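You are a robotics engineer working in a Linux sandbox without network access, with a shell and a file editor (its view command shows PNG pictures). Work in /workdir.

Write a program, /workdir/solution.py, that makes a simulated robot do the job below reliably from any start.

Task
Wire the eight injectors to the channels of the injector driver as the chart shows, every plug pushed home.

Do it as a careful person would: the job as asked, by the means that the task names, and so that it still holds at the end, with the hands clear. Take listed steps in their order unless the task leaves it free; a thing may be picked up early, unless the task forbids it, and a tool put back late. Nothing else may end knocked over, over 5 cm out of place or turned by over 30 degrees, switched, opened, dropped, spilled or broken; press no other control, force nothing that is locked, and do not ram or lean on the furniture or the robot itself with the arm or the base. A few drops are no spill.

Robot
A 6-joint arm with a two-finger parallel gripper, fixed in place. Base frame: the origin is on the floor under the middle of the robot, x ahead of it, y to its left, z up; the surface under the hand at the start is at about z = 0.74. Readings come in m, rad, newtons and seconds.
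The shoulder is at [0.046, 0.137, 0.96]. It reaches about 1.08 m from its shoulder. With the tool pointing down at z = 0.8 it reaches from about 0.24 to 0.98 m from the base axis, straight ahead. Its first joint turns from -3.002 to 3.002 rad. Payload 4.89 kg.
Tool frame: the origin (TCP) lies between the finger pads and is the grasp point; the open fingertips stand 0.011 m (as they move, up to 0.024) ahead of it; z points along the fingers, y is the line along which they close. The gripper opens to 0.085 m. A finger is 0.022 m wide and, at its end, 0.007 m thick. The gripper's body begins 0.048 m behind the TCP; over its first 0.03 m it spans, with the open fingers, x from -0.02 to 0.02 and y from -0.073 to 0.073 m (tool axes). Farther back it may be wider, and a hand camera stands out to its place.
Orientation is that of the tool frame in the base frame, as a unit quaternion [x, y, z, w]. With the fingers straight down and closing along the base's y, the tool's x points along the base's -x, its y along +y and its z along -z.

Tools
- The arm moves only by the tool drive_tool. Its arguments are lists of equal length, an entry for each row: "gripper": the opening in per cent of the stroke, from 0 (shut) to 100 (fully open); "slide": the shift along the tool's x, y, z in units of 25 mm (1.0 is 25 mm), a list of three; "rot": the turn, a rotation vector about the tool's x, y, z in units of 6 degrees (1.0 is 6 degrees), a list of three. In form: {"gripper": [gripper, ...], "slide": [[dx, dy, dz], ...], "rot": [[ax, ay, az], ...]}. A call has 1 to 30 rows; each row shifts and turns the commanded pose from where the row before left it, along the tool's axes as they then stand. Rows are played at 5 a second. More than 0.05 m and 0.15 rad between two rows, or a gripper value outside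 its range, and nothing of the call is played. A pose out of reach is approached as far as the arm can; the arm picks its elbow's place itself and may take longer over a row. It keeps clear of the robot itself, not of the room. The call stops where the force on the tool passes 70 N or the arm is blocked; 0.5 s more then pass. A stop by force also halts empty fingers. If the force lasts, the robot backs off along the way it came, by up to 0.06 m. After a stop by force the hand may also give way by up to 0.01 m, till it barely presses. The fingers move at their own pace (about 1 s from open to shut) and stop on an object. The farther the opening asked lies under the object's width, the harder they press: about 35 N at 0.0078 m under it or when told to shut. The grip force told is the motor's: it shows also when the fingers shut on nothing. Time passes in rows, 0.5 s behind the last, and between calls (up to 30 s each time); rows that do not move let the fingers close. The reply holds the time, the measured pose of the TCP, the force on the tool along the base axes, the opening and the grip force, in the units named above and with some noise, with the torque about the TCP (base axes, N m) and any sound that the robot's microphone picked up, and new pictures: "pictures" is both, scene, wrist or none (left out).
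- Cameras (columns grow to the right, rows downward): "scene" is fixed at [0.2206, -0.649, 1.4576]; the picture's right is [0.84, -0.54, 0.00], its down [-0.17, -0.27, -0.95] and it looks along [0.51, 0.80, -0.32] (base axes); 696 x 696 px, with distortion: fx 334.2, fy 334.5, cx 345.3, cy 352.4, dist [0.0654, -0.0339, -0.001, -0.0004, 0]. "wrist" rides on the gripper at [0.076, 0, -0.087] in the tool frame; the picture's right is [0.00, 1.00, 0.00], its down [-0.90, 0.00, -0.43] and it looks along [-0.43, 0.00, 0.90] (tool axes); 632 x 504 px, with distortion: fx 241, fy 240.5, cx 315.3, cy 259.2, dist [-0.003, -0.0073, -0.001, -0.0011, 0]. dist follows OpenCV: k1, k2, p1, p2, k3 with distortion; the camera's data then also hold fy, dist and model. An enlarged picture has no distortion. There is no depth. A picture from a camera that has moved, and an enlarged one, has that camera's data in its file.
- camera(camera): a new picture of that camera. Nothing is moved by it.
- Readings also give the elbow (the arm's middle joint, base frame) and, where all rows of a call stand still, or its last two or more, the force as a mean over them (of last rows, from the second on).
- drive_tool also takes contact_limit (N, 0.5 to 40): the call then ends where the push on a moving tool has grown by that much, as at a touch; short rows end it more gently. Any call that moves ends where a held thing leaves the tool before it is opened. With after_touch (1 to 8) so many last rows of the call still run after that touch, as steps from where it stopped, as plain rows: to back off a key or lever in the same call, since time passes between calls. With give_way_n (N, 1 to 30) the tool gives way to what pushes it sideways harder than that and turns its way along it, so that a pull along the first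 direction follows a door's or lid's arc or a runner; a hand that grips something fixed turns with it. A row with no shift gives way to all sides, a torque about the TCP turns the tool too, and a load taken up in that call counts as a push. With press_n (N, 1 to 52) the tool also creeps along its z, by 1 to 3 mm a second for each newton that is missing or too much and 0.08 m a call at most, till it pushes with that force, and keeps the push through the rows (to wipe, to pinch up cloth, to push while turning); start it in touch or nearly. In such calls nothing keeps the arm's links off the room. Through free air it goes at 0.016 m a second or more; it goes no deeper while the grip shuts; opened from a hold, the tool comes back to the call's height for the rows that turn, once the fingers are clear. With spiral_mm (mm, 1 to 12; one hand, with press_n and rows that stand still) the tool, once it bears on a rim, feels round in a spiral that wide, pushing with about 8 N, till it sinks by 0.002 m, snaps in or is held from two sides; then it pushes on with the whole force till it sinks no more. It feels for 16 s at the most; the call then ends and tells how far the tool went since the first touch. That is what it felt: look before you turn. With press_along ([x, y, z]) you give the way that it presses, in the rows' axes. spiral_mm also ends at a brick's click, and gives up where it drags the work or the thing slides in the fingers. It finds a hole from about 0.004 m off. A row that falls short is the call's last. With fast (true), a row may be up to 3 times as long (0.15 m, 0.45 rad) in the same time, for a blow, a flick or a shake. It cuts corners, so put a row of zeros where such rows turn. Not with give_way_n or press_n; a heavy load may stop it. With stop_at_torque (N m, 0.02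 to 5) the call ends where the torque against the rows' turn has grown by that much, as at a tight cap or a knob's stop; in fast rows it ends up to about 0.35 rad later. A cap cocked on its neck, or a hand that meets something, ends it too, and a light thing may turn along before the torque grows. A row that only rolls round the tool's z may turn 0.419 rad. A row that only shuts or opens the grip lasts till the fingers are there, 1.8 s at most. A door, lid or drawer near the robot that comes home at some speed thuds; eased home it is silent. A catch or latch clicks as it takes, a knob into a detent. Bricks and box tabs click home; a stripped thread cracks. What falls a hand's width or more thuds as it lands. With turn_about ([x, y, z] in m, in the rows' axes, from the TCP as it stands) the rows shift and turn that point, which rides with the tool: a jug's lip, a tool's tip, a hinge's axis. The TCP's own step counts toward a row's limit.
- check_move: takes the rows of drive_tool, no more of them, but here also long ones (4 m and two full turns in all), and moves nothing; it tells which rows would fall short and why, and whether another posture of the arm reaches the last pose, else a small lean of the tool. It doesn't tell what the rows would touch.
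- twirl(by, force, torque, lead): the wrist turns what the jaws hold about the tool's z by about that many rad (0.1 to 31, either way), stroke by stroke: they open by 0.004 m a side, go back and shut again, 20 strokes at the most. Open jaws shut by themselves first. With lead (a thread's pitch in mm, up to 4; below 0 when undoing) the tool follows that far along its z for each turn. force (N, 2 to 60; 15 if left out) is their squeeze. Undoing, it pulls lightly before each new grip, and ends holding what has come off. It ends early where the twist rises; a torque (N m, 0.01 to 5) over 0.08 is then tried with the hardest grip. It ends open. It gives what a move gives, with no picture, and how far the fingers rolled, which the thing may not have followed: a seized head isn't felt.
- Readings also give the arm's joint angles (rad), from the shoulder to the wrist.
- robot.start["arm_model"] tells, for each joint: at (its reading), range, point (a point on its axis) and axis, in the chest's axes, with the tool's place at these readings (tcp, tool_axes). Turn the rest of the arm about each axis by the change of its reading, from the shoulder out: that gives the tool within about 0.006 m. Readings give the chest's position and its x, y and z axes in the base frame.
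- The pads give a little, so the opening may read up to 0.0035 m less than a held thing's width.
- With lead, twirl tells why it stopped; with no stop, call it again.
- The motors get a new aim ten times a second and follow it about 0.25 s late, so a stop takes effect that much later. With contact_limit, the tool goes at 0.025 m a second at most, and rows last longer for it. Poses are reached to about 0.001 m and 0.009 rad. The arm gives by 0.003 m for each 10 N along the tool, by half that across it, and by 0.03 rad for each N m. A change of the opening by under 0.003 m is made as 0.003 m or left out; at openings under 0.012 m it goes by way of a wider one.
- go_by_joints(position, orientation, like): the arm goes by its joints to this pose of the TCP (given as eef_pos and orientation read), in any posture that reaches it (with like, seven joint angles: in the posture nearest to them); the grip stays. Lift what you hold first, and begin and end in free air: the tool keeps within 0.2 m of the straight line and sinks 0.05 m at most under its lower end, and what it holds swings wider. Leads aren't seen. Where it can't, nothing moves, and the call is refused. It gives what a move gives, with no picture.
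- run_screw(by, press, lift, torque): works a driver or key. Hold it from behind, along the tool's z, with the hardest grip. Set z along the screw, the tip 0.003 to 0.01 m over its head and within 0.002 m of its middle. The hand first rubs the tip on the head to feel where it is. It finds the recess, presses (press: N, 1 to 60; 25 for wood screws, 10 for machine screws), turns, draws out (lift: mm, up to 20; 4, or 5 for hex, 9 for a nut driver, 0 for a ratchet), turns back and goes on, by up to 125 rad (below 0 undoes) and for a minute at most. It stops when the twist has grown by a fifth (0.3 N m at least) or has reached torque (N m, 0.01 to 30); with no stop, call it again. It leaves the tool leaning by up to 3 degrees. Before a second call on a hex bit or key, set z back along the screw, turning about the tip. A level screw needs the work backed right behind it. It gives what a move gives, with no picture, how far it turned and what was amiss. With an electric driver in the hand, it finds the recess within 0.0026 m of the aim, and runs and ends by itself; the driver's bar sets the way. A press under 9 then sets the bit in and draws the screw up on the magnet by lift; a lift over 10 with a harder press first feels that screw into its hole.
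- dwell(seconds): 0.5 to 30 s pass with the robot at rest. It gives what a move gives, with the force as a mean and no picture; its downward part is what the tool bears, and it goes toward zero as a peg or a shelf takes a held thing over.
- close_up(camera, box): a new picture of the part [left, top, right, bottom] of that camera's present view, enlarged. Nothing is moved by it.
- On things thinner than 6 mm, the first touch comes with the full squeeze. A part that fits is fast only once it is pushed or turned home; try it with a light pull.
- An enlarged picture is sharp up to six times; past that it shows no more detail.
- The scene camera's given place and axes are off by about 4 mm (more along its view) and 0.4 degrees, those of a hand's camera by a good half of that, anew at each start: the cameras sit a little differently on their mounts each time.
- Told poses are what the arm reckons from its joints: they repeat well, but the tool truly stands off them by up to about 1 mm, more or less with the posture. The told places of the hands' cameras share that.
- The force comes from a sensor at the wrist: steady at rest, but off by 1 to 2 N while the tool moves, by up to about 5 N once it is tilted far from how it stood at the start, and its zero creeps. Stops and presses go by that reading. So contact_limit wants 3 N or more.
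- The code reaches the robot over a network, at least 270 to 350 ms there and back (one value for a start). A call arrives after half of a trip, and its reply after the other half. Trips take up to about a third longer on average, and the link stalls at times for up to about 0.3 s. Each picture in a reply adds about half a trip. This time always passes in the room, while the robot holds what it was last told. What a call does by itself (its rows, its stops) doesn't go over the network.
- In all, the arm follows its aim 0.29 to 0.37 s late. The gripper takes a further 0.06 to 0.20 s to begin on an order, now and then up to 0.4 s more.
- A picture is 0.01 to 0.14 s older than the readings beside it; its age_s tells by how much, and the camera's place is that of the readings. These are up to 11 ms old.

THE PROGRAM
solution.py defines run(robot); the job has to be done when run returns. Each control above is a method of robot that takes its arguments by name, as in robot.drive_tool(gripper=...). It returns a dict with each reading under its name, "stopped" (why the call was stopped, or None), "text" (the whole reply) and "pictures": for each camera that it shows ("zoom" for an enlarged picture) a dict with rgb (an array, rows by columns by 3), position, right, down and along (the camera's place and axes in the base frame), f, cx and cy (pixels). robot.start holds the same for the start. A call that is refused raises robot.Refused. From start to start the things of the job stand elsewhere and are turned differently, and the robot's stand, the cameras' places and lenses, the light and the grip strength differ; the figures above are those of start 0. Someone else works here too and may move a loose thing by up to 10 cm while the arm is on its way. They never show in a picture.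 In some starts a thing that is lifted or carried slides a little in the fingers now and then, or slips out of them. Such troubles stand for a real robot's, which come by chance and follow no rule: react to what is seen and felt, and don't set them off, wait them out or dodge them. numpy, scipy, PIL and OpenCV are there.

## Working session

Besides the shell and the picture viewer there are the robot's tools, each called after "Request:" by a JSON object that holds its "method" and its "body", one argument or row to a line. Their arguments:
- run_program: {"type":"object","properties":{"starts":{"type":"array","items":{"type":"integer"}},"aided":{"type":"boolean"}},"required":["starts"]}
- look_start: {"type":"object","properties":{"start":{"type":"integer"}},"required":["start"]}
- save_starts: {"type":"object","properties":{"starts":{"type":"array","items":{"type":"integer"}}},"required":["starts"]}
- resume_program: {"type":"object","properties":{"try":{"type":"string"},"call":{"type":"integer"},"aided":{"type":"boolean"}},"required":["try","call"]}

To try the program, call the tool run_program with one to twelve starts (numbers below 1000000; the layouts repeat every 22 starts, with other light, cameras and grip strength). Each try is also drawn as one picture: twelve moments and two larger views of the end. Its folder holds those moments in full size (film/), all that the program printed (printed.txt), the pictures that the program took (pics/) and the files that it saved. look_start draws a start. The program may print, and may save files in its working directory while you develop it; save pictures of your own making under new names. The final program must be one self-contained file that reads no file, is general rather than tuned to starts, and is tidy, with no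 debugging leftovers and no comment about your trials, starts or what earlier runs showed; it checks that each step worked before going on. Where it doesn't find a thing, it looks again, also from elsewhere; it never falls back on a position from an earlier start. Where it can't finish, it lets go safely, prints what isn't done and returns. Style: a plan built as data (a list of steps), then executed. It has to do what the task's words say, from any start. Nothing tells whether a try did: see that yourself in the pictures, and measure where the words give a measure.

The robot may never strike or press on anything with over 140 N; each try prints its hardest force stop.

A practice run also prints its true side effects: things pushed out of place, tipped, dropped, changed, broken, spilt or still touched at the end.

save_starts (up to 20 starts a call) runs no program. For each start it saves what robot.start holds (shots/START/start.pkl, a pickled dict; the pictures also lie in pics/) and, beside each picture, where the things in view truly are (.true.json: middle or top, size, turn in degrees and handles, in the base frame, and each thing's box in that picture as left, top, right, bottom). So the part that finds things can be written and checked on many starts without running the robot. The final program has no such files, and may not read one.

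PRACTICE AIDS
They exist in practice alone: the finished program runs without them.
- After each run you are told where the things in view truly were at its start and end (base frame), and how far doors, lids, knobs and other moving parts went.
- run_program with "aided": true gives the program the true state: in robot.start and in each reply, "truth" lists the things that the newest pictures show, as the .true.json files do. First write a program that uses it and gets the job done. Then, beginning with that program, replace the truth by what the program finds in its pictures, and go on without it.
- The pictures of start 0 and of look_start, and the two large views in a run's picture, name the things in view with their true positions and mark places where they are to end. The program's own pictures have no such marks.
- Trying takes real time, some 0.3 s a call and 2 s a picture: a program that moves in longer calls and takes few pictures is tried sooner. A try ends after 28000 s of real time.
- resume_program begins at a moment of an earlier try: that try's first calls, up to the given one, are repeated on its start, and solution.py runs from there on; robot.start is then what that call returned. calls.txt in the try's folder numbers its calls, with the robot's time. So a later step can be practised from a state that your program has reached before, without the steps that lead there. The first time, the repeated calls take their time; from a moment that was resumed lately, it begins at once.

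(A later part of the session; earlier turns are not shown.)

```bash
cd /workdir && cat src/60_skills.py; cat dev/exp_d.py; cat dev/hooks.py dev/full5.py dev/build.sh
```

```text
# --------------------------------------------------------------------------- handling plugs

GRIP_BACK, FINGER_REACH, FINGER_ROOM, RAKE_LENGTH = 0.018, 0.0236, 0.009, 0.04
HOVER, STANDOFF, HOIST_HEIGHT = 0.06, 0.012, 0.53
CARRY_PACE = 0.03
HANG_BACK, TOPPLE = 0.06, 0.035
LAYING_CURVE = ((0.0, 0.44), (0.0, 0.385), (0.36, 0.34), (0.67, 0.29), (0.89, 0.2), (1.0, 0.11))
WIPING_CURVE = ((-0.025, 0.025, -0.012), (0.009, 0.025, -0.012), (0.009, -0.01, 0.046), (0.05, -0.03, 0.046),
                (-0.03, -0.01, 0.05), (-0.03, 0.02, 0.0), (0.0, 0.0, 0.0))
GAP_ALLOWED = {"pin": 0.0012, "flat": 0.002}


def raised(pose, height):
    """The pose drawn back along the fingers."""
    return shifted(pose, height * pose.axes[:, 2])


def opening_for(shape):
    return shape.width + min(FINGER_ROOM, shape.width)


class Hand:
    """Takes plugs off the table, carries them and pushes them home."""

    def __init__(self, bench):
        self.bench, self.arm = bench, bench.arm
        self.plug = self.held = self.resting_place = self.stuck = None
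        self.way_back = []
        self.pops_known = 0
        self.doubts = Counter()

    def holds(self, shape):
        """Whether a plug of that shape sits squarely in the fingers."""
        return self.plug.shape is shape and -0.0025 < self.arm.width - shape.width < (0.001 if shape is PIN else 0.0005)

    def pose_for(self, target):
        """The hand's pose that puts the held plug on the target frame."""
        axes = target.axes @ self.held.axes.T
        return Frame(target.origin - axes @ self.held.origin, axes)

    def laying_pose(self, place, turn=0.0):
        """The hand's pose that holds the plug just over a place of the rig's frame."""
        return self.arm.nearest_reached(self.bench.over_rig(*place, FINGER_REACH + 0.011, 6, turn))

    def gate(self, channel):
        """The low pose beside a channel where the hand is out of reach of the wired leads."""
        return self.arm.nearest_reached(self.bench.over_rig(*beside(channel, -0.06, 0.14), 0.067, 6))

    def gets_to(self, grasp):
        """Whether the arm can go down to the grasp, clear of the rig and the chart."""
        return all(self.arm.reaches(pose) and self.arm.turns_to(pose) and self.bench.clearance(pose) > 0.003
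                   for pose in (grasp, raised(grasp, HOVER)))

    def grasp_for(self, plug):
        """The most upright grasp that the arm reaches clear of the rig, the fingertips clear of cords; or None."""
        shape, frame = plug.shape, plug.frame
        side = opening_for(shape) / 2 + 0.0066
        lowest, bite = (0.0007, 0.0015) if shape is CORD else (0.0047, 0.003)
        top = frame.to_base([-GRIP_BACK, 0, shape.height / 2])[2] if shape is not CORD else TABLE_Z + shape.height
        leans = grid([6, 0, 14, 22, -6], span(24, 2), span(15, 5))
        for pitch, roll, turn in np.radians(leans[np.argsort(np.abs(leans - [6, 0, 0]) @ [1, 1.2, 1.5])]):
            pose = hand_pose(frame.to_base([-GRIP_BACK, 0, 0]), frame.heading + turn, frame.pitch + pitch, roll)
            tips = pose.to_base(grid([-0.011, 0.011], [0, -side, side], [-FINGER_REACH]))[:, 2] - TABLE_Z
            pose = raised(pose, max(lowest - tips[::3].min(), 0.0007 - tips.min()) / pose.axes[2, 2])
            shut_tips = pose.to_base(grid([0], [-shape.width / 2, shape.width / 2], [-FINGER_REACH]))
            if shut_tips[:, 2].max() < top - bite and self.gets_to(pose):
                return pose
        return None

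    def first_grasp(self, plug):
        return next(filter(None, map(self.grasp_for, plug.parts)), None)

    def pick(self, plug):
        """Lifts the plug from where a close look shows it; if it is hemmed in, by its nose or its cord."""
        if self.bench.rig.from_base(plug.middle)[0] > 0.09:
            self.bench.spot_chart()
        for _ in range(4):
            grasp = self.first_grasp(plug)
            if grasp is None:
                raise Setback(f"the {plug.name} cannot be reached")
            self.bench.travel(raised(grasp, HOVER), opening=0.05, rest=1)
            expected, plug = plug, self.bench.examine(plug.colour, plug.middle)
            if plug.score < 0.75 * SURE or plug.shape.kind != expected.shape.kind:
                raise Setback(f"the {expected.name} is not where it was")
            turned = abs(wrap(plug.frame.heading - expected.frame.heading))
            if np.linalg.norm(plug.middle - expected.middle) + 0.04 * turned < 0.01:
                if not any(self.grip(part, self.grasp_for(part)) for part in plug.parts):
                    self.rake(plug)
                    raise Setback(f"the fingers do not get at the {plug.name}")
                return self.carry(raised(self.arm.aim, 0.035))
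        raise Setback(f"the looks at the {plug.name} do not agree")

    def grip(self, plug, grasp):
        """Goes down to the grasp and shuts the fingers. False if they meet something, or shut amiss."""
        arm = self.arm
        if grasp is None:
            return False
        arm.go(raised(grasp, 0.025), opening=opening_for(plug.shape), contact_limit=12)
        arm.move(grasp, contact_limit=8)
        if (arm.pose.origin - grasp.origin)[2] < 0.0025:
            arm.move(opening=0, rest=2)
            spare = arm.width - plug.shape.width
            if -0.0025 < spare < min(0.003, plug.shape.width / 2) and (arm.pose.origin - grasp.origin)[2] < 0.003:
                pitch = np.arcsin(arm.pose.axes[:, 2] @ plug.frame.ahead)
                self.held = Frame(arm.pose.from_base(plug.frame.origin) * [1, 0, 1], attitude(0, pitch))
                self.plug, self.way_back = plug, [raised(grasp, 0.002)]
                return True
            arm.move(opening=opening_for(plug.shape), rest=2)
        arm.move(raised(grasp, 0.025))
        return False

    def rake(self, plug):
        """Slides the open fingers along the plug from its front, to push away what lies against it."""
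        arm, grasp = self.arm, self.grasp_for(plug)
        start = grasp and shifted(grasp, RAKE_LENGTH * level(plug.frame.heading))
        if start and self.gets_to(start):
            arm.go(raised(start, 0.025), opening=opening_for(plug.shape), contact_limit=12)
            arm.move(start, grasp, contact_limit=8)
            arm.move(raised(arm.aim, 0.025))

    def carry(self, *poses, **options):
        """Goes through the poses with the plug, and keeps them as the way back."""
        self.way_back += poses
        self.arm.go(*poses, **{"pace": CARRY_PACE, **options})

    def round_corner(self, room, height, most_lean=0):
        """The stop that takes a plug from beside the rig to its front with that much room, if it needs one."""
        x, y, _ = self.bench.rig.from_base(self.plug.middle)
        if x < -0.04 or abs(y) < 0.19:
            return []
        place, aim = self.bench.rig.to_base([-room, np.sign(y) * max(abs(y), 0.19 + room), height]), self.arm.aim
        twisted = wrap(self.arm.posture(hand_pose(place, aim.heading))[1] - self.arm.posture(aim)[1])
        return [self.arm.nearest_reached(hand_pose(place, aim.heading + twisted, 0.1), most_lean)]

    def draw_in(self):
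        """Draws the lead over the table till the held plug is low over its resting place."""
        low = self.laying_pose(self.resting_place)
        self.carry(*self.round_corner(0.12, 0.07), raised(low, 0.025))
        self.way_back = [low]

    def hoist_and_lay(self, landing, end, crosswise=False):
        """Lifts the lead till it hangs free of all others, and lays it out from landing to end. If the
        held plug is kept crosswise to that line, the other one lands rolled by a quarter turn."""
        arm, turn = self.arm, 0 if crosswise else 70 * np.sign(end[1] - landing[1])
        start = landing + HANG_BACK * level(np.radians(turn))[:2] - TOPPLE * unit(end - landing)
        self.bench.leave_loops()
        rising = [shifted(arm.aim, part * (TABLE_Z + HOIST_HEIGHT - arm.aim.origin[2]) * UP)
                  for part in np.linspace(0.2, 1, 5)]
        sinking = [self.bench.over_rig(*(start + part * (end - start)), z, 6, turn) for part, z in LAYING_CURVE]
        crossing = [self.bench.over_rig(-LOOP_ROOM, y, HOIST_HEIGHT, 6, turn) for y in (-start[1], start[1])
                    if self.bench.seated and np.sign(start[1]) * self.bench.rig.from_base(self.plug.middle)[1] < -0.03]
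        rising, crossing, sinking = ([arm.nearest_reached(pose, 60) for pose in poses]
                                     for poses in (rising, crossing, sinking))
        self.carry(*rising, rest=3)
        self.carry(*self.round_corner(0.07, HOIST_HEIGHT - 0.03, 60), *crossing, sinking[0], rest=5)
        self.way_back = [self.laying_pose(end, turn)]
        self.carry(*sinking[1:], raised(self.way_back[0], 0.025), pace=0.02)

    def standoff(self, index):
        """The hand's pose that holds the plug a little before its socket."""
        shape = self.plug.shape
        socket = self.bench.socket(shape.kind, index)
        return self.pose_for(shifted(socket, -(shape.contact[0] + STANDOFF) * socket.ahead))

    def bring_to_channel(self, channel):
        """Brings the held pin plug before the channel, low and from the side."""
        self.way_back = [self.laying_pose(self.resting_place)]
        self.carry(self.bench.over_rig(-0.075, SOCKET_Y[channel], 0.06, 6), self.standoff(channel), rest=1)

    def bring_to_injector(self, channel, injector):
        """Brings the held flat plug out beside its channel, up, and over the wired leads to the injector."""
        arm = self.arm
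        self.carry(*self.round_corner(0.07, 0.07))
        self.bench.climb(self.gate(channel))
        self.way_back = [self.laying_pose(self.resting_place), self.gate(channel), arm.aim]
        above = arm.nearest_reached(self.bench.over_rig(0.01, SOCKET_Y[injector], TRAVEL_HEIGHT, 6))
        self.carry(above, self.standoff(injector), rest=1)

    def line_up(self, index):
        """Measures the socket and the plug in the fingers in one picture; gives the socket's frame."""
        arm, shape = self.arm, self.plug.shape
        socket = self.bench.socket(shape.kind, index)
        view = arm.look([socket.origin, arm.pose.to_base(self.held.to_base([-0.04, 0, 0]))], 0.012)
        seen, found = fit_socket(view, socket, shape.kind, arm.pose, arm.width)
        socket = seen if found > 0.4 else socket
        self.held, found = fit_held_plug(view, arm.pose, self.held, shape)
        usable = found > 0.55 and self.held.origin[0] > 0.0125 and -0.47 < self.held.pitch < 0.15
        if not (usable and self.holds(shape)) or np.linalg.norm(arm.force) > 9:
            raise Setback(f"the {self.plug.name} has shifted in the fingers")
        return socket

    def depth_in(self, socket):
        """Where the held plug's shoulder is in the socket's frame."""
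        return socket.from_base(self.arm.pose.to_base(self.held.origin))

    def advance(self, socket, depth, pace):
        """Aims the plug's shoulder at that depth in the socket; gives the push that results."""
        self.arm.go(self.pose_for(shifted(socket, depth * socket.ahead)), pace=pace, rest=2)
        return -self.arm.force @ socket.ahead

    def slides_in(self, socket):
        """Sets the contact some way into the socket. False if it bears on the rim."""
        length = self.plug.shape.contact[0]
        if self.advance(socket, 0.005 - length, 0.003) > 13:
            return False
        before = self.depth_in(socket)[0]
        return self.advance(socket, 0.008 - length, 0.003) < 11 or self.depth_in(socket)[0] > before + 0.0015

    def enter(self, socket):
        """Slides the contact in, feeling for the opening if it bears; gives the socket's frame as felt."""
        arm = self.arm
        self.advance(socket, -self.plug.shape.contact[0] - 0.003, 0.005)
        if self.slides_in(socket):
            return socket
        arm.move(rest=3, press_n=13, spiral_mm=4, press_along=(TOOL_AXES @ (socket.ahead @ arm.pose.axes)).tolist())
        arm.aim = shifted(arm.pose, -GIVE * arm.force)
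        socket = Frame(socket.to_base(self.depth_in(socket) * [0, 1, 1]), socket.axes)
        if not (self.holds(self.plug.shape) and self.slides_in(socket)):
            raise Setback(f"the {self.plug.name} missed its socket")
        return socket

    def press(self, socket, clicks):
        """Pushes ever harder, easing off what pushes sideways, till a click is heard. False if none comes."""
        depth, relief, across = 0.0, MM * UP, socket.axes[:, 1:]
        for push in (22, 32, 42, 50):
            self.advance(shifted(socket, relief), min(depth, 0.0) + push * GIVE, 0.004)
            depth = self.depth_in(socket)[0]
            if self.arm.heard("snap") > clicks or depth > 0.003:
                break
            relief = relief + 0.7 * GIVE * across @ (self.arm.force @ across)
        self.advance(socket, depth + 0.001, 0.005)
        return self.arm.heard("snap") > clicks

    def regrip(self, socket, back):
        """Shuts the fingers anew on the entered plug, that far behind its shoulder."""
        self.arm.move(opening=opening_for(self.plug.shape), rest=2)
        self.held = Frame((0.006 - FINGER_REACH) * UP + back * self.held.ahead, self.held.axes)
        self.advance(socket, -0.007, 0.01)
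        self.arm.move(opening=0, rest=2)
        if self.arm.width < 0.003:
            raise Setback(f"the {self.plug.name} has dropped from its socket")

    def push_home(self, index):
        """Pushes the held plug into its socket till it clicks, from behind if need be, lets go, and
        looks that no cord is pinched under its shoulder."""
        plug, clicks = self.plug, self.arm.heard("snap")
        seen = self.line_up(index)
        self.stuck = plug, index, self.way_back
        socket = self.enter(seen)
        if not self.press(socket, clicks):
            self.regrip(socket, BODY_LENGTH + 0.0115)
            if not self.press(socket, clicks):
                self.regrip(socket, BODY_LENGTH / 2)
                raise Setback(f"the {plug.name} did not click")
        self.let_go(0.014 if plug.shape is PIN else 0.05)
        view = self.arm.look(seen.to_base([[0, 0, 0], [-0.04, 0, 0]]), 0.012)
        if seat_gap(view, seen, plug.shape) > GAP_ALLOWED[plug.shape.kind]:
            self.doubts[plug.name] += 1
            if self.doubts[plug.name] < 4:
                raise Setback(f"the {plug.name} stands off its socket")
            print(f"The {plug.name} has clicked, but still seems to stand off its socket.")
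        self.bench.seated[plug.shape.kind, index] = plug.colour
        self.stuck = None

    def draw_out(self, plug, index, depth, way_back):
        """Grips a plug that is about that deep in its socket and draws it out. False if the fingers find none."""
        arm, bench, seat = self.arm, self.bench, (plug.shape.kind, index)
        plug = replace(plug, frame=shifted(bench.socket(*seat), depth * bench.rig.ahead))
        grasp = hand_pose(plug.frame.to_base([-0.021, 0, 0.018]), bench.rig.heading, np.radians(6))
        bench.travel(self.gate(index) if plug.shape is PIN else raised(grasp, 0.04), opening=opening_for(plug.shape))
        if not self.grip(plug, grasp):
            return False
        pops, self.way_back = arm.heard("pop"), way_back
        arm.move(self.standoff(index), pace=0.003, rest=1)
        if arm.heard("pop") > pops:
            self.pops_known += 1
            bench.seated.pop(seat, None)
            self.stuck = plug, index, way_back
        if seat in bench.seated or not self.holds(plug.shape):
            self.let_go(0.014)
            raise Setback(f"the {plug.name} does not come out")
        self.stuck = None
        return True

    def wipe(self, channel):
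        """Sweeps the held pin plug up past its socket, to lift a cord that hangs there onto the driver's top."""
        bench, way_back = self.bench, list(self.way_back)
        self.line_up(channel)
        shifts = [bench.rig.axes @ [*outwards(channel, x, out), up] for x, out, up in WIPING_CURVE]
        self.carry(*(shifted(self.standoff(channel), shift) for shift in shifts), contact_limit=12, rest=1)
        self.way_back = way_back

    def push_stuck_plug(self):
        """Tries anew with a plug that may have stayed in its socket without being home."""
        plug, index, way_back = self.stuck
        if self.draw_out(plug, index, -0.004, way_back):
            if plug.shape is PIN:
                self.wipe(index)
            self.push_home(index)
        self.stuck = None

    def unplug(self, channel):
        """Pulls the channel's pin plug out."""
        bench = self.bench
        plug = Plug(bench.seated["pin", channel], PIN, bench.socket("pin", channel), 1.0)
        if not self.draw_out(plug, channel, 0.0, [self.laying_pose(self.resting_place)]):
            raise Setback(f"the fingers do not get at the {plug.name}")
        self.carry(bench.over_rig(-0.06, SOCKET_Y[channel], 0.067, 6))

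    def let_go(self, lift, room=FINGER_ROOM):
        arm = self.arm
        arm.move(opening=max(arm.width, PIN.width) + room, rest=2)
        self.plug = self.held = None
        arm.move(arm.nearest_reached(raised(arm.aim, lift)))

    def lay_down(self):
        """Takes the plug back the way it came, to the last place where it can lie, and lets go."""
        arm = self.arm
        nearest = np.argmin([np.linalg.norm(pose.origin - arm.pose.origin) for pose in self.way_back])
        low, *stops = self.way_back[:nearest + 1]
        if arm.move(*stops[::-1], raised(low, 0.025), pace=CARRY_PACE):
            self.stuck = None
            arm.move(low, contact_limit=6)
        self.let_go(0.03, 2 * FINGER_ROOM)

    def come_free(self):
        """Ends whatever the hand was about, so that it is empty and clear."""
        shut = self.arm.opening < 0.002
        if shut and self.plug is not None and self.arm.width > 0.0012:
            self.lay_down()
        elif shut or self.plug is not None:
            self.let_go(0.03)



def bring(self, channel, injector):
    arm, b, v = self.arm, self.bench, VARIANT()
    if v == 1: self.carry(b.over_rig(-0.06, 0.14, 0.04, 6), b.over_rig(-0.035, 0.065, 0.04, 6), rest=5)
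    b.climb(self.gate(channel))
    self.way_back = [self.laying_pose(self.resting_place), self.gate(channel), arm.aim]
    above = arm.nearest_reached(b.over_rig(0.01, SOCKET_Y[injector], TRAVEL_HEIGHT, 6))
    if v == 2: self.carry(b.over_rig(-0.04, -0.04, 0.17, 6, 80), b.over_rig(-0.04, -0.06, 0.12, 6, 80), rest=5)
    self.carry(above, self.standoff(injector), rest=1)
Hand.bring_to_injector = bring
_ch = Job.choose_plug
Job.choose_plug = lambda self, c: (_ch(self, c)[0], VARIANT() == 0)
def shot(job):
    b = job.bench; b.view_from(b.over_rig(-0.1, 0.05, 0.3, 20), b.rig.to_base([-0.02, 0.05, 0.08]), 0.13); T('SHOT')
def comb(job):
    b, arm = job.bench, job.arm
    b.travel(b.over_rig(-0.06, 0.2, 0.04, 6), opening=0.014)
    arm.move(*[b.over_rig(x, y, z, 6) for x, y, z in ((-0.06, 0.2, 0.03), (-0.06, 0.069, 0.03), (-0.06, 0.069, 0.068), (-0.06, -0.04, 0.068))], contact_limit=8, rest=3)
    arm.move(b.over_rig(-0.06, 0.2, 0.068, 6), contact_limit=8)
def wiring_plan(job): return [('a', job.plug_channel, 3), ('b', job.plug_injector, 3), ('s', lambda: shot(job)), ('c', lambda: comb(job)), ('s', lambda: shot(job))]
ROUNDS = 1
Job.report = lambda self: None


# ---- dev hooks
import pickle, sys, traceback
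LOG = []; G = {}
TR = open('trace.txt', 'w')
def T(*a): print(f"{G['p'].t:6.1f} c{G['p'].n} p{len(LOG)-1}", *a, file=TR, flush=True)
class Proxy:
    def __init__(s, robot): s.r = robot; s.n = 0; s.start = robot.start; s.t = 0; s.last = None; s.Refused = robot.Refused; G['p'] = s
    def __getattr__(s, name):
        f = getattr(s.r, name)
        def call(**k):
            s.n += 1; r = f(**k); s.t = r.get('t', s.t); s.last = r
            h = [l for l in r['text'].splitlines() if l.startswith('heard')]
            if h and name != 'drive_tool': T('   SOUND in', name, h)
            return r
        return call
def callers(n=4):
    fr = sys._getframe(2); names = []
    while fr and len(names) < n: names.append(fr.f_code.co_name); fr = fr.f_back
    return names
def R(p): return np.round(G['b'].rig.from_base(p)*1000).astype(int).tolist() if G['b'].rig else np.round(p, 3).tolist()
def H(fr): return round(np.degrees(wrap(fr.heading - G['b'].rig.heading))) if G['b'].rig else 0
def wrapf(owner, name, after):
    f = owner[name] if isinstance(owner, dict) else getattr(owner, name)
    def g(*a, **k):
        r = f(*a, **k); after(r, *a, **k); return r
    if isinstance(owner, dict): owner[name] = g
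    else: setattr(owner, name, g)
def note(**k): LOG[-1].update(k)
def a_look(v, self, points=None, margin=0.0):
    LOG.append(dict(n=self.robot.n, who=callers(5)[1:], pose=(self.pose.origin, self.pose.axes), width=self.width, offset=self.camera_offset.copy(), points=points))
wrapf(Arm, 'look', a_look)
def a_move(ok, self, *poses, **k):
    who = [w for w in callers(7)[1:] if w not in ('g', 'go', 'carry', 'travel')][0]
    h = [l for l in self.reading['text'].splitlines() if l.startswith('heard')]
    if who == 'advance' and ok and not [x for x in h if 'snap' not in x]: return
    if who in ('view_from', 'grip', 'pick', 'let_go') and ok and not h and np.linalg.norm(self.force) < 3: return
    T('   mv', who, R(self.pose.origin), H(self.pose), 'F', (self.force @ G['b'].rig.axes).round(1).tolist() if G['b'].rig else '', 'w', round(self.width*1e3, 1), *h, (self.hitch or '')[:70])
wrapf(Arm, 'move', a_move)
wrapf(Palette, '__init__', lambda r, self, wood: setattr(self, 'wood', wood))
wrapf(Bench, '__init__', lambda r, self, arm: G.update(b=self))
wrapf(Bench, 'examine', lambda p, *a: (note(colour=p.colour, plug=(p.shape, p.frame.origin, p.frame.axes, p.score)[1:], kind=p.shape.kind, edge=p.shape is FLAT_ON_EDGE), T('  saw', p.name, 'EDGE' if p.shape is FLAT_ON_EDGE else '', R(p.middle), H(p.frame), round(p.score, 2), 'TILT%d' % np.degrees(p.frame.pitch) if p.frame.pitch else '')))
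wrapf(globals(), 'trace_lead', lambda r, v, m, pin, flat: (note(colour=pin.colour, ends=[(p.frame.origin, p.frame.axes) for p in (pin, flat)]), T('  trace', pin.colour, np.round(list(r[0].values()), 3), 'touches' if r[1] else 'apart')))
wrapf(globals(), 'fit_socket', lambda r, v, s, kind, *a: T('  socket', kind, (s.from_base(r[0].origin)*1e3).round(1), round(r[1], 2)))
def a_held(r, v, hand, held, sh):
    note(held=(held.origin, held.axes), kind=sh.kind); tip = [sh.contact[0], 0, 0]
    T('  held', sh.kind, (held.origin*1e3).round(1), 'tip', ((held.from_base(r[0].to_base(tip)) - tip)*1e3).round(1), Rotation.from_matrix(held.axes.T @ r[0].axes).as_euler('ZYX', degrees=True).round(1), round(r[1], 2))
wrapf(globals(), 'fit_held_plug', a_held)
wrapf(Hand, 'advance', lambda r, self, s, d, pace: T('   adv', round(d*1e3, 1), (s.from_base(self.arm.pose.to_base(self.held.origin))*1e3).round(1), (self.arm.force @ s.axes).round(1), round(self.arm.width*1e3, 1), *[l for l in self.arm.reading['text'].splitlines() if l.startswith('heard')]))
wrapf(Job, 'choose_plug', lambda r, self, ch: T(' chose', r[0] and r[0].name, 'draw' if r[1] else 'hoist'))
wrapf(Bench, 'free_lane', lambda r, *a: T(' lane', np.round(np.array(r)*1e3).tolist()))
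wrapf(Hand, 'grip', lambda r, self, plug, g: T('  grip', plug.name, r, R(self.arm.pose.origin), H(self.arm.pose), round(self.arm.width*1e3, 1)))
wrapf(Bench, 'empty_seats', lambda r, self: T('  EMPTY', r))
def save():
    bench = G['b']; fr = lambda f: None if f is None else (f.origin, f.axes)
    pickle.dump(dict(log=LOG, rig=fr(bench.rig), chart=fr(bench.chart), wood=getattr(bench.palette, 'wood', None)), open('log.pkl', 'wb'))
def scene(arm, point, half=0.25, tag=''):
    cam = View(arm.robot.start['pictures']['scene']); u, v = cam.project(point); r = max(58, half*cam.scale(point))
    u, v = np.clip([u, v], r, 695 - r)
    arm.robot.close_up(camera='scene', box=[int(u-r), int(v-r), int(u+r), int(v+r)])
    LOG.append(dict(n=arm.robot.n, who=['scene' + tag, '', '', ''], pose=(arm.pose.origin, arm.pose.axes), width=arm.width, offset=np.zeros(6), points=None))
wrapf(Hand, 'rake', lambda r, self, plug: T('  RAKED', plug.name))
_gap = seat_gap; ACT_ON_GAP = True
def seat_gap(view, socket, shape):
    g = _gap(view, socket, shape); note(seat=(socket.origin, socket.axes), kind=shape.kind); T('  gap', shape.kind, round(g*1e3, 1))
    return g*ACT_ON_GAP
TEST = ''
FORCE = {}; BAD = []
_press, _choose, _succeeds, _run, _come_free = Hand.press, Job.choose_plug, Job.succeeds, run, Hand.come_free
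def press(self, socket, clicks):
    key = (self.plug.shape.kind, int(np.argmin(np.abs(SOCKET_Y - self.bench.rig.from_base(socket.origin)[1]))))
    if FORCE.get(key):
        FORCE[key] -= 1; T('FORCED STUCK'); self.advance(socket, -0.003, 0.004)
        self.arm.move(opening=opening_for(self.plug.shape), rest=2); raise Setback('forced')
    return _press(self, socket, clicks)
Hand.press = press
wrapf(Bench, 'spot_chart', lambda r, self, *a: T(' chart', r, self.chart and (R(self.chart.origin), H(self.chart))))
def succeeds(self, goal, action, *a):
    def act(*a):
        T('STEP', action.__name__, *[CHANNELS[c] for c in a])
        try: return action(*a)
        except self.troubles as e:
            T('SETBACK', e); BAD.append(f'{action.__name__[5:9]} {"".join(CHANNELS[c] for c in a)} p{len(LOG)-1}: {str(e)[:50]}')
            if self.bench.rig: scene(self.arm, self.bench.rig.to_base([-0.03, 0, 0.1]), 0.35)
            raise
    if action.__name__ == 'study_chart' and 'stuck' in TEST:
        k = int(self.bench.rig.origin[0]*1e4) % 4
        if k == 0: FORCE['pin', 5] = 1
        if k == 1: FORCE['flat', 4] = 1
    G['job'] = self
    return _succeeds(self, goal, act, *a)
Job.succeeds = succeeds
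_print = print
def print(*a, **k):
    if not str(a[0]).startswith('Setback while'): _print(*a, **k)
def run(robot):
    try: _run(Proxy(robot))
    except Exception: traceback.print_exc(file=TR); print(traceback.format_exc().splitlines()[-1])
    job = G['job']; b = job.bench
    try:
        b.view_from(b.over_rig(-0.1, 0, 0.3, 20), b.rig.to_base([-0.02, 0, 0.08]), 0.2)
        scene(job.arm, b.rig.to_base([-0.03, 0, 0.1]), 0.3)
    except Exception: traceback.print_exc(file=TR)
    print('snaps', job.arm.heard('snap'), 'pops', job.arm.heard('pop'), 'thuds', job.arm.heard('thud'), *BAD[:4], sep='; ')
    save()
#!/bin/bash
# usage: dev/build.sh [extra dev files]  -> solution.py
cd /workdir; cat src/*.py "$@" > solution.py; cat src/*.py > dev/sol.py; python3 -m py_compile solution.py
```

```bash
cd /workdir && cat dev/mkvar.py; cat dev/var.py | cut -c1-300; cat dev/t_shots.py; cat dev/ed.py; cat dev/mkresume.py; cat dev/resume.py; grep -h "mv comb" runs/041_*/trace.txt | cut -c1-150 | head -30
```

```text
# usage: mkvar.py "3,4,6" "113,114" ... -> dev/var.py : VARIANT() by start pose
import sys,pickle
T={tuple(round(v,3) for v in pickle.load(open(f'/workdir/shots/{k}/start.pkl','rb'))['eef_pos']):i for i,a in enumerate(sys.argv[1:]) for k in a.split(',')}
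open('/workdir/dev/var.py','w').write(f'''
VT = {T!r}
def VARIANT(): return min(VT.items(), key=lambda kv: np.linalg.norm(np.array(kv[0]) - G['p'].start['eef_pos']))[1]
''')
print(len(T))

VT = {(0.553, 0.091, 1.029): 0, (0.567, -0.084, 1.105): 0, (0.517, 0.217, 1.013): 0, (0.547, 0.124, 1.028): 1, (0.46, 0.422, 1.084): 1, (0.56, -0.036, 1.079): 1, (0.538, 0.18, 1.042): 2, (0.239, 0.398, 1.006): 2, (0.621, -0.033, 1.049): 2, (0.204, 0.557, 1.087): 3, (0.524, 0.198, 1.03): 3, (0.392, 0
def VARIANT(): return min(VT.items(), key=lambda kv: np.linalg.norm(np.array(kv[0]) - G['p'].start['eef_pos']))[1]
from util import *
import re
rows=[[],[],[],[]]
ims=[]
for r in runs(sys.argv[1]):
    P=[int(re.search(r' p(\d+)',l)[1]) for l in open(r.dir+'/trace.txt') if 'SHOT' in l]
    for k,p in enumerate(P):
        im=r.view(r.log[p]).rgb[20:460,130:500].copy(); cv2.putText(im,r.name[9:]+' '+'abcdef'[k],(5,34),0,1.2,(0,255,0),3); ims.append(im)
mont(ims,'/workdir/pics/a.png',int(sys.argv[2]),float(sys.argv[3]))
def sub(p, old, new, n=1):
    p='/workdir/src/'+p; s=open(p).read(); assert s.count(old)==n, (p, old, s.count(old)); open(p,'w').write(s.replace(old,new))
def between(p, a, b):
    s=open('/workdir/src/'+p).read(); i=s.index(a); return s[i:s.index(b,i)]
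# usage: mkresume.py 019_15 CALL "seated-dict-literal" "statements"  -> dev/resume.py (append after full5.py)
import sys, pickle, base64, json, glob, numpy as np
from PIL import Image
name=sys.argv[1].replace('_','_start'); call=int(sys.argv[2]); k=name.split('start')[1]
L=pickle.load(open(f'/workdir/runs/{name}/log.pkl','rb')); st=pickle.load(open(f'/workdir/shots/{k}/start.pkl','rb'))
def plain(v):
    if isinstance(v,dict): return {a:plain(b) for a,b in v.items() if a not in('rgb','truth','text')}
    if isinstance(v,(list,tuple)): return [plain(b) for b in v]
    return v.tolist() if hasattr(v,'tolist') else v
D=plain(dict(start=st,rig=L['rig'],chart=L['chart'],wood=L['wood'],offset=L['log'][-3]['offset']))
open('/workdir/dev/resume.py','w').write(f'''
D = {D!r}
def _run(robot):
    now = robot.start; robot.start = D['start']; robot.start['pictures']['wrist']['rgb'] = np.zeros((504, 632, 3))
    job = Job(robot); G['job'] = job; arm, b, hand = job.arm, job.bench, job.hand
    arm.reading = now; arm.aim = arm.pose; arm.opening = arm.width; arm.camera_offset = np.array(D['offset'])
    b.rig, b.chart, b.palette = Frame(*D['rig']), Frame(*D['chart']), Palette(np.array(D['wood'])); b.wiring = [0, 1, 6, 2, 3, 4, 5, 7]
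    for c, colour in {sys.argv[3]}.items():
        b.seated['pin', CHANNELS.index(c[0])] = colour
        if len(c) == 1: b.seated['flat', b.wiring[CHANNELS.index(c)]] = colour
    {sys.argv[4]}
''')

D = {'start': {'stopped': None, 't': 0.0, 'eef_pos': [0.542, -0.3458, 1.0658], 'orientation': [0.0, 1.0, 0.0, 0.0], 'force': [0.0, 0.0, 0.0], 'ft_torque': [0.0, 0.0, 0.0], 'width': 0.0853, 'grip_force': 0.1, 'joint angles': [-0.85, 0.216, 0.0, 1.527, 1.744, 1.571, -0.85], 'elbow': [0.1259, -0.0641, 1.375], 'chest position': [0.0, -0.0001, 0.96], 'chest axes': [[1.0, 0.0, 0.0], [0.0, 1.0, 0.0], [0.0, 0.0, 1.0]], 'pictures': {'scene': {'position': [0.0507, -0.4999, 1.297], 'right': [0.184, -0.9829, 0.0], 'down': [-0.7945, -0.1487, -0.5887], 'along': [0.5787, 0.1083, -0.8083], 'f': 324.4, 'cx': 345.3, 'cy': 352.4, 'fy': 324.6, 'dist': [0.0654, -0.0339, -0.001, -0.0004, 0.0], 'model': 'radial', 'age_s': 0.087}, 'wrist': {'position': [0.4657, -0.3468, 1.152], 'right': [-0.0002, 1.0, 0.0001], 'down': [0.9031, 0.0, 0.4293], 'along': [0.4293, 0.0002, -0.9031], 'f': 241.0, 'cx': 315.3, 'cy': 259.2, 'fy': 240.5, 'dist': [-0.003, -0.0073, -0.001, -0.0011, 0.0], 'model': 'radial', 'age_s': 0.028}}, 'arm_model': {'at': [-0.85015, 0.21712, 0.0, 1.52629, 1.74393, 1.57097, -0.84945], 'range': [[-2.96706, 2.96706], [-1.65806, 1.95477], [0.0, 0.0], [0.03491, 2.86234], [-1.15192, 4.76475], [-2.96706, 2.96706], [-3.05433, 3.05433]], 'point': [[0.06, 0.0, 0.0], [0.1637, 0.0911, 0.0], [0.1637, 0.0911, 0.0], [0.1257, -0.0642, 0.415], [0.3805, -0.3543, 0.3477], [0.4759, -0.2705, 0.3477], [0.542, -0.3457, 0.2477]], 'axis': [[0.0, 0.0, 1.0], [0.7513, 0.6599, 0.0], [0.0, 0.0, 0.0], [0.7513, 0.6599, 0.0], [-0.7513, -0.6599, 0.0], [-0.6599, 0.7513, -0.0004], [0.0001, -0.0005, -1.0]], 'slides': [False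, False, False, False, False, False, False], 'tcp': [0.542, -0.3457, 0.1057], 'tool_axes': [[-1.0, 0.0006, -0.0001], [0.0006, 1.0, -0.0005], [0.0001, -0.0005, -1.0]]}}, 'rig': [[0.4418631490562191, -0.28630749214358053, 0.74], [[0.7055355010221352, 0.7086745775018635, 0.0], [-0.7086745775018635, 0.7055355010221352, -0.0], [-0.0, 0.0, 1.0]]], 'chart': [[0.5084825112491972, -0.5367717821751155, 0.74], [[0.3590883304657259, 0.6958608220710163, -0.6219592327717203], [-0.3479304110355083, 0.7181766609314517, 0.6026331494118233], [0.8660254037844386, 5.551115123125783e-17, 0.5000000000000001]]], 'wood': [4.7922468185424805, 4.598114490509033, 4.274340629577637], 'offset': [0.0, 0.0, 0.0, 0.0, 0.0, 0.0]}
def _run(robot):
    now = robot.start; robot.start = D['start']; robot.start['pictures']['wrist']['rgb'] = np.zeros((504, 632, 3))
    job = Job(robot); G['job'] = job; arm, b, hand = job.arm, job.bench, job.hand
    arm.reading = now; arm.aim = arm.pose; arm.opening = arm.width; arm.camera_offset = np.array(D['offset'])
    b.rig, b.chart, b.palette = Frame(*D['rig']), Frame(*D['chart']), Palette(np.array(D['wood'])); b.wiring = [0, 1, 6, 2, 3, 4, 5, 7]
    for c, colour in dict(D='white',E='orange',F='purple',G='black').items():
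        b.seated['pin', CHANNELS.index(c[0])] = colour
        if len(c) == 1: b.seated['flat', b.wiring[CHANNELS.index(c)]] = colour
    experiment(job)
 155.9 c92 p34    mv comb [-60, 200, 40] 0 F [-0.4, -0.2, -0.4] w 14.0 
 168.9 c93 p34    mv comb [-59, -41, 67] 0 F [-0.4, 0.0, -1.0] w 14.0 
 179.5 c94 p34    mv comb [-60, 199, 68] 0 F [-0.4, -0.8, -0.5] w 14.0 
 130.8 c67 p24    mv comb [-60, 199, 39] 0 F [-0.2, 0.6, 0.5] w 13.6 
 144.0 c68 p24    mv comb [-59, -39, 68] 0 F [0.9, 3.1, -1.2] w 13.2 
 154.7 c69 p24    mv comb [-60, 200, 68] 0 F [-0.0, -0.3, 0.0] w 13.6 
 126.5 c66 p23    mv comb [-60, 200, 39] 0 F [0.1, 0.3, 0.9] w 13.4 
 139.5 c67 p23    mv comb [-60, -40, 68] 0 F [0.5, 1.5, 0.5] w 13.4 
 150.1 c68 p23    mv comb [-60, 200, 68] 0 F [-0.3, -0.3, 1.1] w 13.4 
 131.5 c68 p25    mv comb [-60, 200, 40] 0 F [-1.0, -0.0, 0.7] w 13.6 
 144.7 c69 p25    mv comb [-60, -40, 68] 0 F [-0.8, -0.2, 0.4] w 13.6 
 155.3 c70 p25    mv comb [-60, 200, 68] 0 F [-0.3, -1.1, 0.4] w 13.6 
 129.0 c67 p24    mv comb [-60, 201, 40] 0 F [0.5, -0.6, 0.1] w 13.9 
 140.6 c68 p24    mv comb [-59, -8, 68] 0 F [2.4, 3.1, -0.6] w 13.6 stopped in row 8: the force on the tool changed by as much as was aske
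 149.9 c69 p24    mv comb [-60, 199, 69] 0 F [0.4, -0.6, -0.2] w 13.9 
 132.0 c71 p25    mv comb [-60, 200, 40] 0 F [0.1, -0.6, 0.5] w 13.5 
 143.7 c72 p25    mv comb [-59, -9, 68] 1 F [2.1, 2.8, 0.1] w 13.5 stopped in row 8: the force on the tool changed by as much as was aske
 152.9 c73 p25    mv comb [-59, 199, 70] 0 F [-0.3, -0.6, 0.0] w 13.5 
 157.1 c89 p32    mv comb [-60, 200, 40] 0 F [0.4, -0.3, 0.8] w 13.7 
 170.2 c90 p32    mv comb [-60, -40, 68] 0 F [0.4, -0.2, 0.0] w 13.7 
 180.9 c91 p32    mv comb [-61, 200, 68] 0 F [0.4, -0.6, 0.6] w 13.7 
 123.4 c66 p24    mv comb [-60, 200, 40] 0 F [0.1, 0.3, 0.2] w 13.6 
 136.5 c67 p24    mv comb [-60, -40, 68] 0 F [-0.0, 0.6, -0.6] w 13.6 
 147.2 c68 p24    mv comb [-60, 200, 68] 0 F [-0.2, -0.4, 0.1] w 13.6 
 114.9 c64 p22    mv comb [-60, 201, 39] 0 F [0.1, 0.1, -0.4] w 14.4 
 127.9 c65 p22    mv comb [-60, -40, 68] 0 F [1.1, 1.4, -0.4] w 13.9 
 138.4 c66 p22    mv comb [-60, 200, 68] 0 F [-0.2, -0.9, -0.7] w 14.4 
 109.8 c67 p27    mv comb [-60, 200, 40] 0 F [0.4, 0.9, -0.3] w 13.9 
 122.4 c68 p27    mv comb [-58, -32, 70] 0 F [2.5, 4.1, 2.0] w 15.8 stopped in row 9: the force on the tool changed by as much as was aske
 132.8 c69 p27    mv comb [-60, 200, 67] 0 F [0.8, 1.2, -0.3] w 13.9 
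```

```bash
cd /workdir && grep -n "STEP\|SETBACK" runs/039_start157/trace.txt | cut -c1-120; awk '/STEP plug_channel A/{f=1} f' runs/039_start157/trace.txt | head -75 | cut -c1-170
```

```text
1:   0.0 c0 p-1 STEP find_rig
6:  11.2 c7 p2 STEP study_chart
8:  15.2 c10 p4 STEP plug_channel D
31:  71.5 c39 p15 STEP plug_injector D
50: 121.6 c64 p24 STEP plug_channel E
68: 160.0 c88 p32 STEP plug_injector E
88: 215.3 c114 p41 STEP plug_channel F
106: 254.7 c138 p49 STEP plug_injector F
126: 311.0 c164 p58 STEP plug_channel G
167: 415.9 c225 p86 STEP plug_injector G
186: 474.2 c250 p94 STEP plug_channel H
223: 581.2 c308 p118 STEP plug_injector H
243: 640.8 c334 p127 STEP plug_channel C
273: 758.2 c379 p139 SETBACK the blue pin plug missed its socket
276: 766.3 c384 p140 STEP plug_channel C
300: 829.1 c414 p151 STEP plug_injector C
307: 862.2 c420 p151 SETBACK a lead has caught on the hand
308: 862.2 c421 p152 STEP plug_injector C
343: 974.8 c472 p168 STEP plug_channel B
367:1040.3 c505 p181 STEP plug_injector B
391:1119.3 c535 p190 STEP plug_channel A
405:1162.5 c558 p198 SETBACK a lead has caught on the hand
408:1169.6 c563 p199 STEP plug_channel A
415:1191.1 c569 p199 SETBACK a lead has caught on the hand
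416:1191.1 c570 p200 STEP plug_channel A
423:1213.1 c576 p200 SETBACK a lead has caught on the hand
424:1213.1 c577 p201 STEP plug_channel A
431:1235.5 c583 p201 SETBACK a lead has caught on the hand
432:1235.5 c584 p202 STEP plug_channel A
439:1257.7 c590 p202 SETBACK a lead has caught on the hand
440:1257.7 c591 p203 STEP plug_channel A
447:1279.8 c597 p203 SETBACK a lead has caught on the hand
448:1279.8 c598 p204 STEP plug_channel D
449:1279.8 c598 p204 STEP plug_injector D
450:1279.8 c598 p204 STEP plug_channel E
451:1279.8 c598 p204 STEP plug_injector E
452:1279.8 c598 p204 STEP plug_channel F
453:1279.8 c598 p204 STEP plug_injector F
454:1279.8 c598 p204 STEP plug_channel G
455:1279.8 c598 p204 STEP plug_injector G
456:1279.8 c598 p204 STEP plug_channel H
457:1279.8 c598 p204 STEP plug_injector H
458:1279.8 c598 p204 STEP plug_channel C
459:1279.8 c598 p204 STEP plug_injector C
460:1279.8 c598 p204 STEP plug_channel B
461:1279.8 c598 p204 STEP plug_injector B
462:1279.8 c598 p204 STEP plug_channel A
469:1302.0 c604 p204 SETBACK a lead has caught on the hand
470:1302.0 c605 p205 STEP plug_channel A
477:1324.1 c611 p205 SETBACK a lead has caught on the hand
478:1324.1 c612 p206 STEP plug_channel A
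485:1346.1 c618 p206 SETBACK a lead has caught on the hand
486:1346.1 c619 p207 STEP plug_channel A
493:1367.9 c625 p207 SETBACK a lead has caught on the hand
494:1367.9 c626 p208 STEP plug_channel A
501:1389.7 c632 p208 SETBACK a lead has caught on the hand
502:1389.7 c633 p209 STEP plug_channel A
509:1411.2 c639 p209 SETBACK a lead has caught on the hand
510:1411.2 c640 p210 STEP withdraw
517:1432.8 c646 p210 SETBACK a lead has caught on the hand
518:1432.8 c647 p211 STEP withdraw
525:1454.2 c653 p211 SETBACK a lead has caught on the hand
526:1454.2 c654 p212 STEP withdraw
533:1475.6 c660 p212 SETBACK a lead has caught on the hand
534:1475.6 c661 p213 STEP withdraw
541:1497.0 c667 p213 SETBACK a lead has caught on the hand
542:1497.0 c668 p214 STEP withdraw
549:1518.2 c674 p214 SETBACK a lead has caught on the hand
550:1518.2 c675 p215 STEP withdraw
557:1539.4 c681 p215 SETBACK a lead has caught on the hand
1119.3 c535 p190 STEP plug_channel A
1121.9 c538 p192   saw blue flat plug  [-105, 285, 6] 33 0.93 
1121.9 c539 p193   saw blue pin plug  [-73, 188, 6] 14 0.56 
1121.9 c540 p194   trace blue [inf inf] touches
1129.8 c544 p196  chose blue pin plug hoist
1131.7 c546 p197  lane [[-90.0, 241.0], [-100.0, 481.0]]
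1134.9 c548 p198   saw blue pin plug  [-75, 187, 6] 15 0.35 
1141.8 c551 p198   grip blue pin plug True [-81, 186, 29] 15 13.2
1146.7 c553 p198    mv climb [-82, 238, 65] 15 F [2.9, -3.7, 1.5] w 13.2 stopped in row 2: the force on the tool changed by as much as was aske
1150.1 c554 p198    mv climb [-86, 185, 63] 15 F [-0.1, 0.3, 0.6] w 12.7 
1153.4 c555 p198    mv climb [-90, 234, 64] 15 F [1.9, -3.2, 0.1] w 12.7 stopped in row 2: the force on the tool changed by as much as was aske
1156.6 c556 p198    mv climb [-85, 185, 63] 15 F [-0.1, 0.1, 0.8] w 12.7 
1159.6 c557 p198    mv climb [-109, 219, 64] 15 F [2.0, -2.8, 0.2] w 12.7 stopped in row 2: the force on the tool changed by as much as was aske
1162.5 c558 p198    mv climb [-85, 185, 63] 15 F [-0.4, 0.1, 0.5] w 12.7 
1162.5 c558 p198 SETBACK a lead has caught on the hand
1164.5 c560 p199    mv lay_down [-83, 185, 56] 15 F [-0.4, -0.0, 1.0] w 12.7 
1166.5 c561 p199    mv lay_down [-81, 185, 31] 15 F [-0.2, -0.1, 0.5] w 12.7 
1169.6 c563 p199 STEP plug_channel A
1173.5 c564 p199    mv climb [-82, 248, 62] 15 F [2.5, -3.3, 2.0] w 31.6 stopped in row 2: the force on the tool changed by as much as was aske
1177.2 c565 p199    mv climb [-85, 186, 59] 15 F [-0.1, -0.0, 0.4] w 30.7 
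1180.9 c566 p199    mv climb [-91, 242, 61] 15 F [2.8, -3.5, 2.1] w 31.6 stopped in row 2: the force on the tool changed by as much as was aske
1184.5 c567 p199    mv climb [-85, 185, 60] 15 F [-0.0, 0.1, 0.6] w 30.7 
1187.9 c568 p199    mv climb [-112, 226, 60] 16 F [2.3, -2.8, 0.2] w 31.2 stopped in row 2: the force on the tool changed by as much as was aske
1191.1 c569 p199    mv climb [-85, 185, 60] 15 F [-0.8, 0.1, 0.2] w 30.7 
1191.1 c569 p199 SETBACK a lead has caught on the hand
1191.1 c570 p200 STEP plug_channel A
1195.6 c571 p200    mv climb [-82, 249, 62] 15 F [2.2, -3.5, 1.4] w 31.6 stopped in row 2: the force on the tool changed by as much as was aske
1199.3 c572 p200    mv climb [-86, 185, 59] 15 F [-0.2, -0.1, 0.6] w 30.7 
1203.0 c573 p200    mv climb [-92, 243, 61] 15 F [3.0, -3.6, 1.8] w 31.6 stopped in row 2: the force on the tool changed by as much as was aske
1206.6 c574 p200    mv climb [-85, 185, 59] 15 F [-0.2, 0.4, 0.3] w 30.7 
1209.9 c575 p200    mv climb [-112, 225, 60] 15 F [2.3, -2.8, 0.2] w 31.2 stopped in row 2: the force on the tool changed by as much as was aske
1213.1 c576 p200    mv climb [-85, 185, 60] 15 F [-0.4, -0.3, 0.6] w 30.7 
1213.1 c576 p200 SETBACK a lead has caught on the hand
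1213.1 c577 p201 STEP plug_channel A
1217.6 c578 p201    mv climb [-83, 250, 62] 15 F [2.3, -3.5, 1.4] w 31.6 stopped in row 2: the force on the tool changed by as much as was aske
1221.4 c579 p201    mv climb [-86, 186, 59] 15 F [-0.1, -0.5, 0.7] w 30.7 
1225.2 c580 p201    mv climb [-93, 244, 60] 15 F [2.2, -4.0, 1.1] w 31.6 stopped in row 2: the force on the tool changed by as much as was aske
1228.8 c581 p201    mv climb [-85, 186, 60] 15 F [-0.3, 0.3, 0.6] w 30.7 
1232.2 c582 p201    mv climb [-113, 225, 60] 15 F [2.4, -2.8, 0.4] w 31.2 stopped in row 2: the force on the tool changed by as much as was aske
1235.5 c583 p201    mv climb [-85, 185, 60] 15 F [-0.6, 0.2, 0.6] w 30.7 
1235.5 c583 p201 SETBACK a lead has caught on the hand
1235.5 c584 p202 STEP plug_channel A
1240.0 c585 p202    mv climb [-84, 248, 61] 15 F [2.3, -3.7, 2.4] w 31.6 stopped in row 2: the force on the tool changed by as much as was aske
1243.7 c586 p202    mv climb [-86, 185, 59] 15 F [-0.1, 0.2, 0.9] w 30.7 
1247.5 c587 p202    mv climb [-93, 244, 60] 15 F [2.6, -4.4, 0.3] w 31.6 stopped in row 2: the force on the tool changed by as much as was aske
1251.1 c588 p202    mv climb [-85, 186, 61] 15 F [-0.1, -0.3, 0.5] w 30.7 
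1254.4 c589 p202    mv climb [-113, 226, 61] 15 F [2.3, -3.0, 0.1] w 31.6 stopped in row 2: the force on the tool changed by as much as was aske
1257.7 c590 p202    mv climb [-86, 186, 59] 15 F [-0.8, -0.1, 0.5] w 30.7 
1257.7 c590 p202 SETBACK a lead has caught on the hand
1257.7 c591 p203 STEP plug_channel A
1262.1 c592 p203    mv climb [-84, 250, 61] 15 F [2.1, -3.5, 1.9] w 31.6 stopped in row 2: the force on the tool changed by as much as was aske
1265.9 c593 p203    mv climb [-87, 185, 59] 15 F [-0.8, -0.1, 0.8] w 30.7 
1269.7 c594 p203    mv climb [-94, 243, 59] 15 F [2.5, -4.0, 0.2] w 31.6 stopped in row 2: the force on the tool changed by as much as was aske
1273.2 c595 p203    mv climb [-87, 186, 60] 15 F [-0.5, 0.2, 0.3] w 30.7 
1276.6 c596 p203    mv climb [-113, 227, 61] 15 F [2.8, -3.5, -0.4] w 31.6 stopped in row 2: the force on the tool changed by as much as was aske
1279.8 c597 p203    mv climb [-87, 185, 59] 15 F [-0.3, 0.1, 0.4] w 30.7 
1279.8 c597 p203 SETBACK a lead has caught on the hand
1279.8 c598 p204 STEP plug_channel D
1279.8 c598 p204 STEP plug_injector D
1279.8 c598 p204 STEP plug_channel E
1279.8 c598 p204 STEP plug_injector E
1279.8 c598 p204 STEP plug_channel F
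1279.8 c598 p204 STEP plug_injector F
1279.8 c598 p204 STEP plug_channel G
1279.8 c598 p204 STEP plug_injector G
1279.8 c598 p204 STEP plug_channel H
1279.8 c598 p204 STEP plug_injector H
1279.8 c598 p204 STEP plug_channel C
1279.8 c598 p204 STEP plug_injector C
1279.8 c598 p204 STEP plug_channel B
1279.8 c598 p204 STEP plug_injector B
1279.8 c598 p204 STEP plug_channel A
1284.4 c599 p204    mv climb [-84, 250, 60] 14 F [2.7, -3.7, 2.1] w 31.6 stopped in row 2: the force on the tool changed by as much as was aske
1288.2 c600 p204    mv climb [-87, 186, 59] 15 F [-0.2, -0.1, 0.4] w 30.7 
1291.9 c601 p204    mv climb [-94, 244, 59] 15 F [1.6, -4.0, 0.3] w 31.6 stopped in row 2: the force on the tool changed by as much as was aske
```

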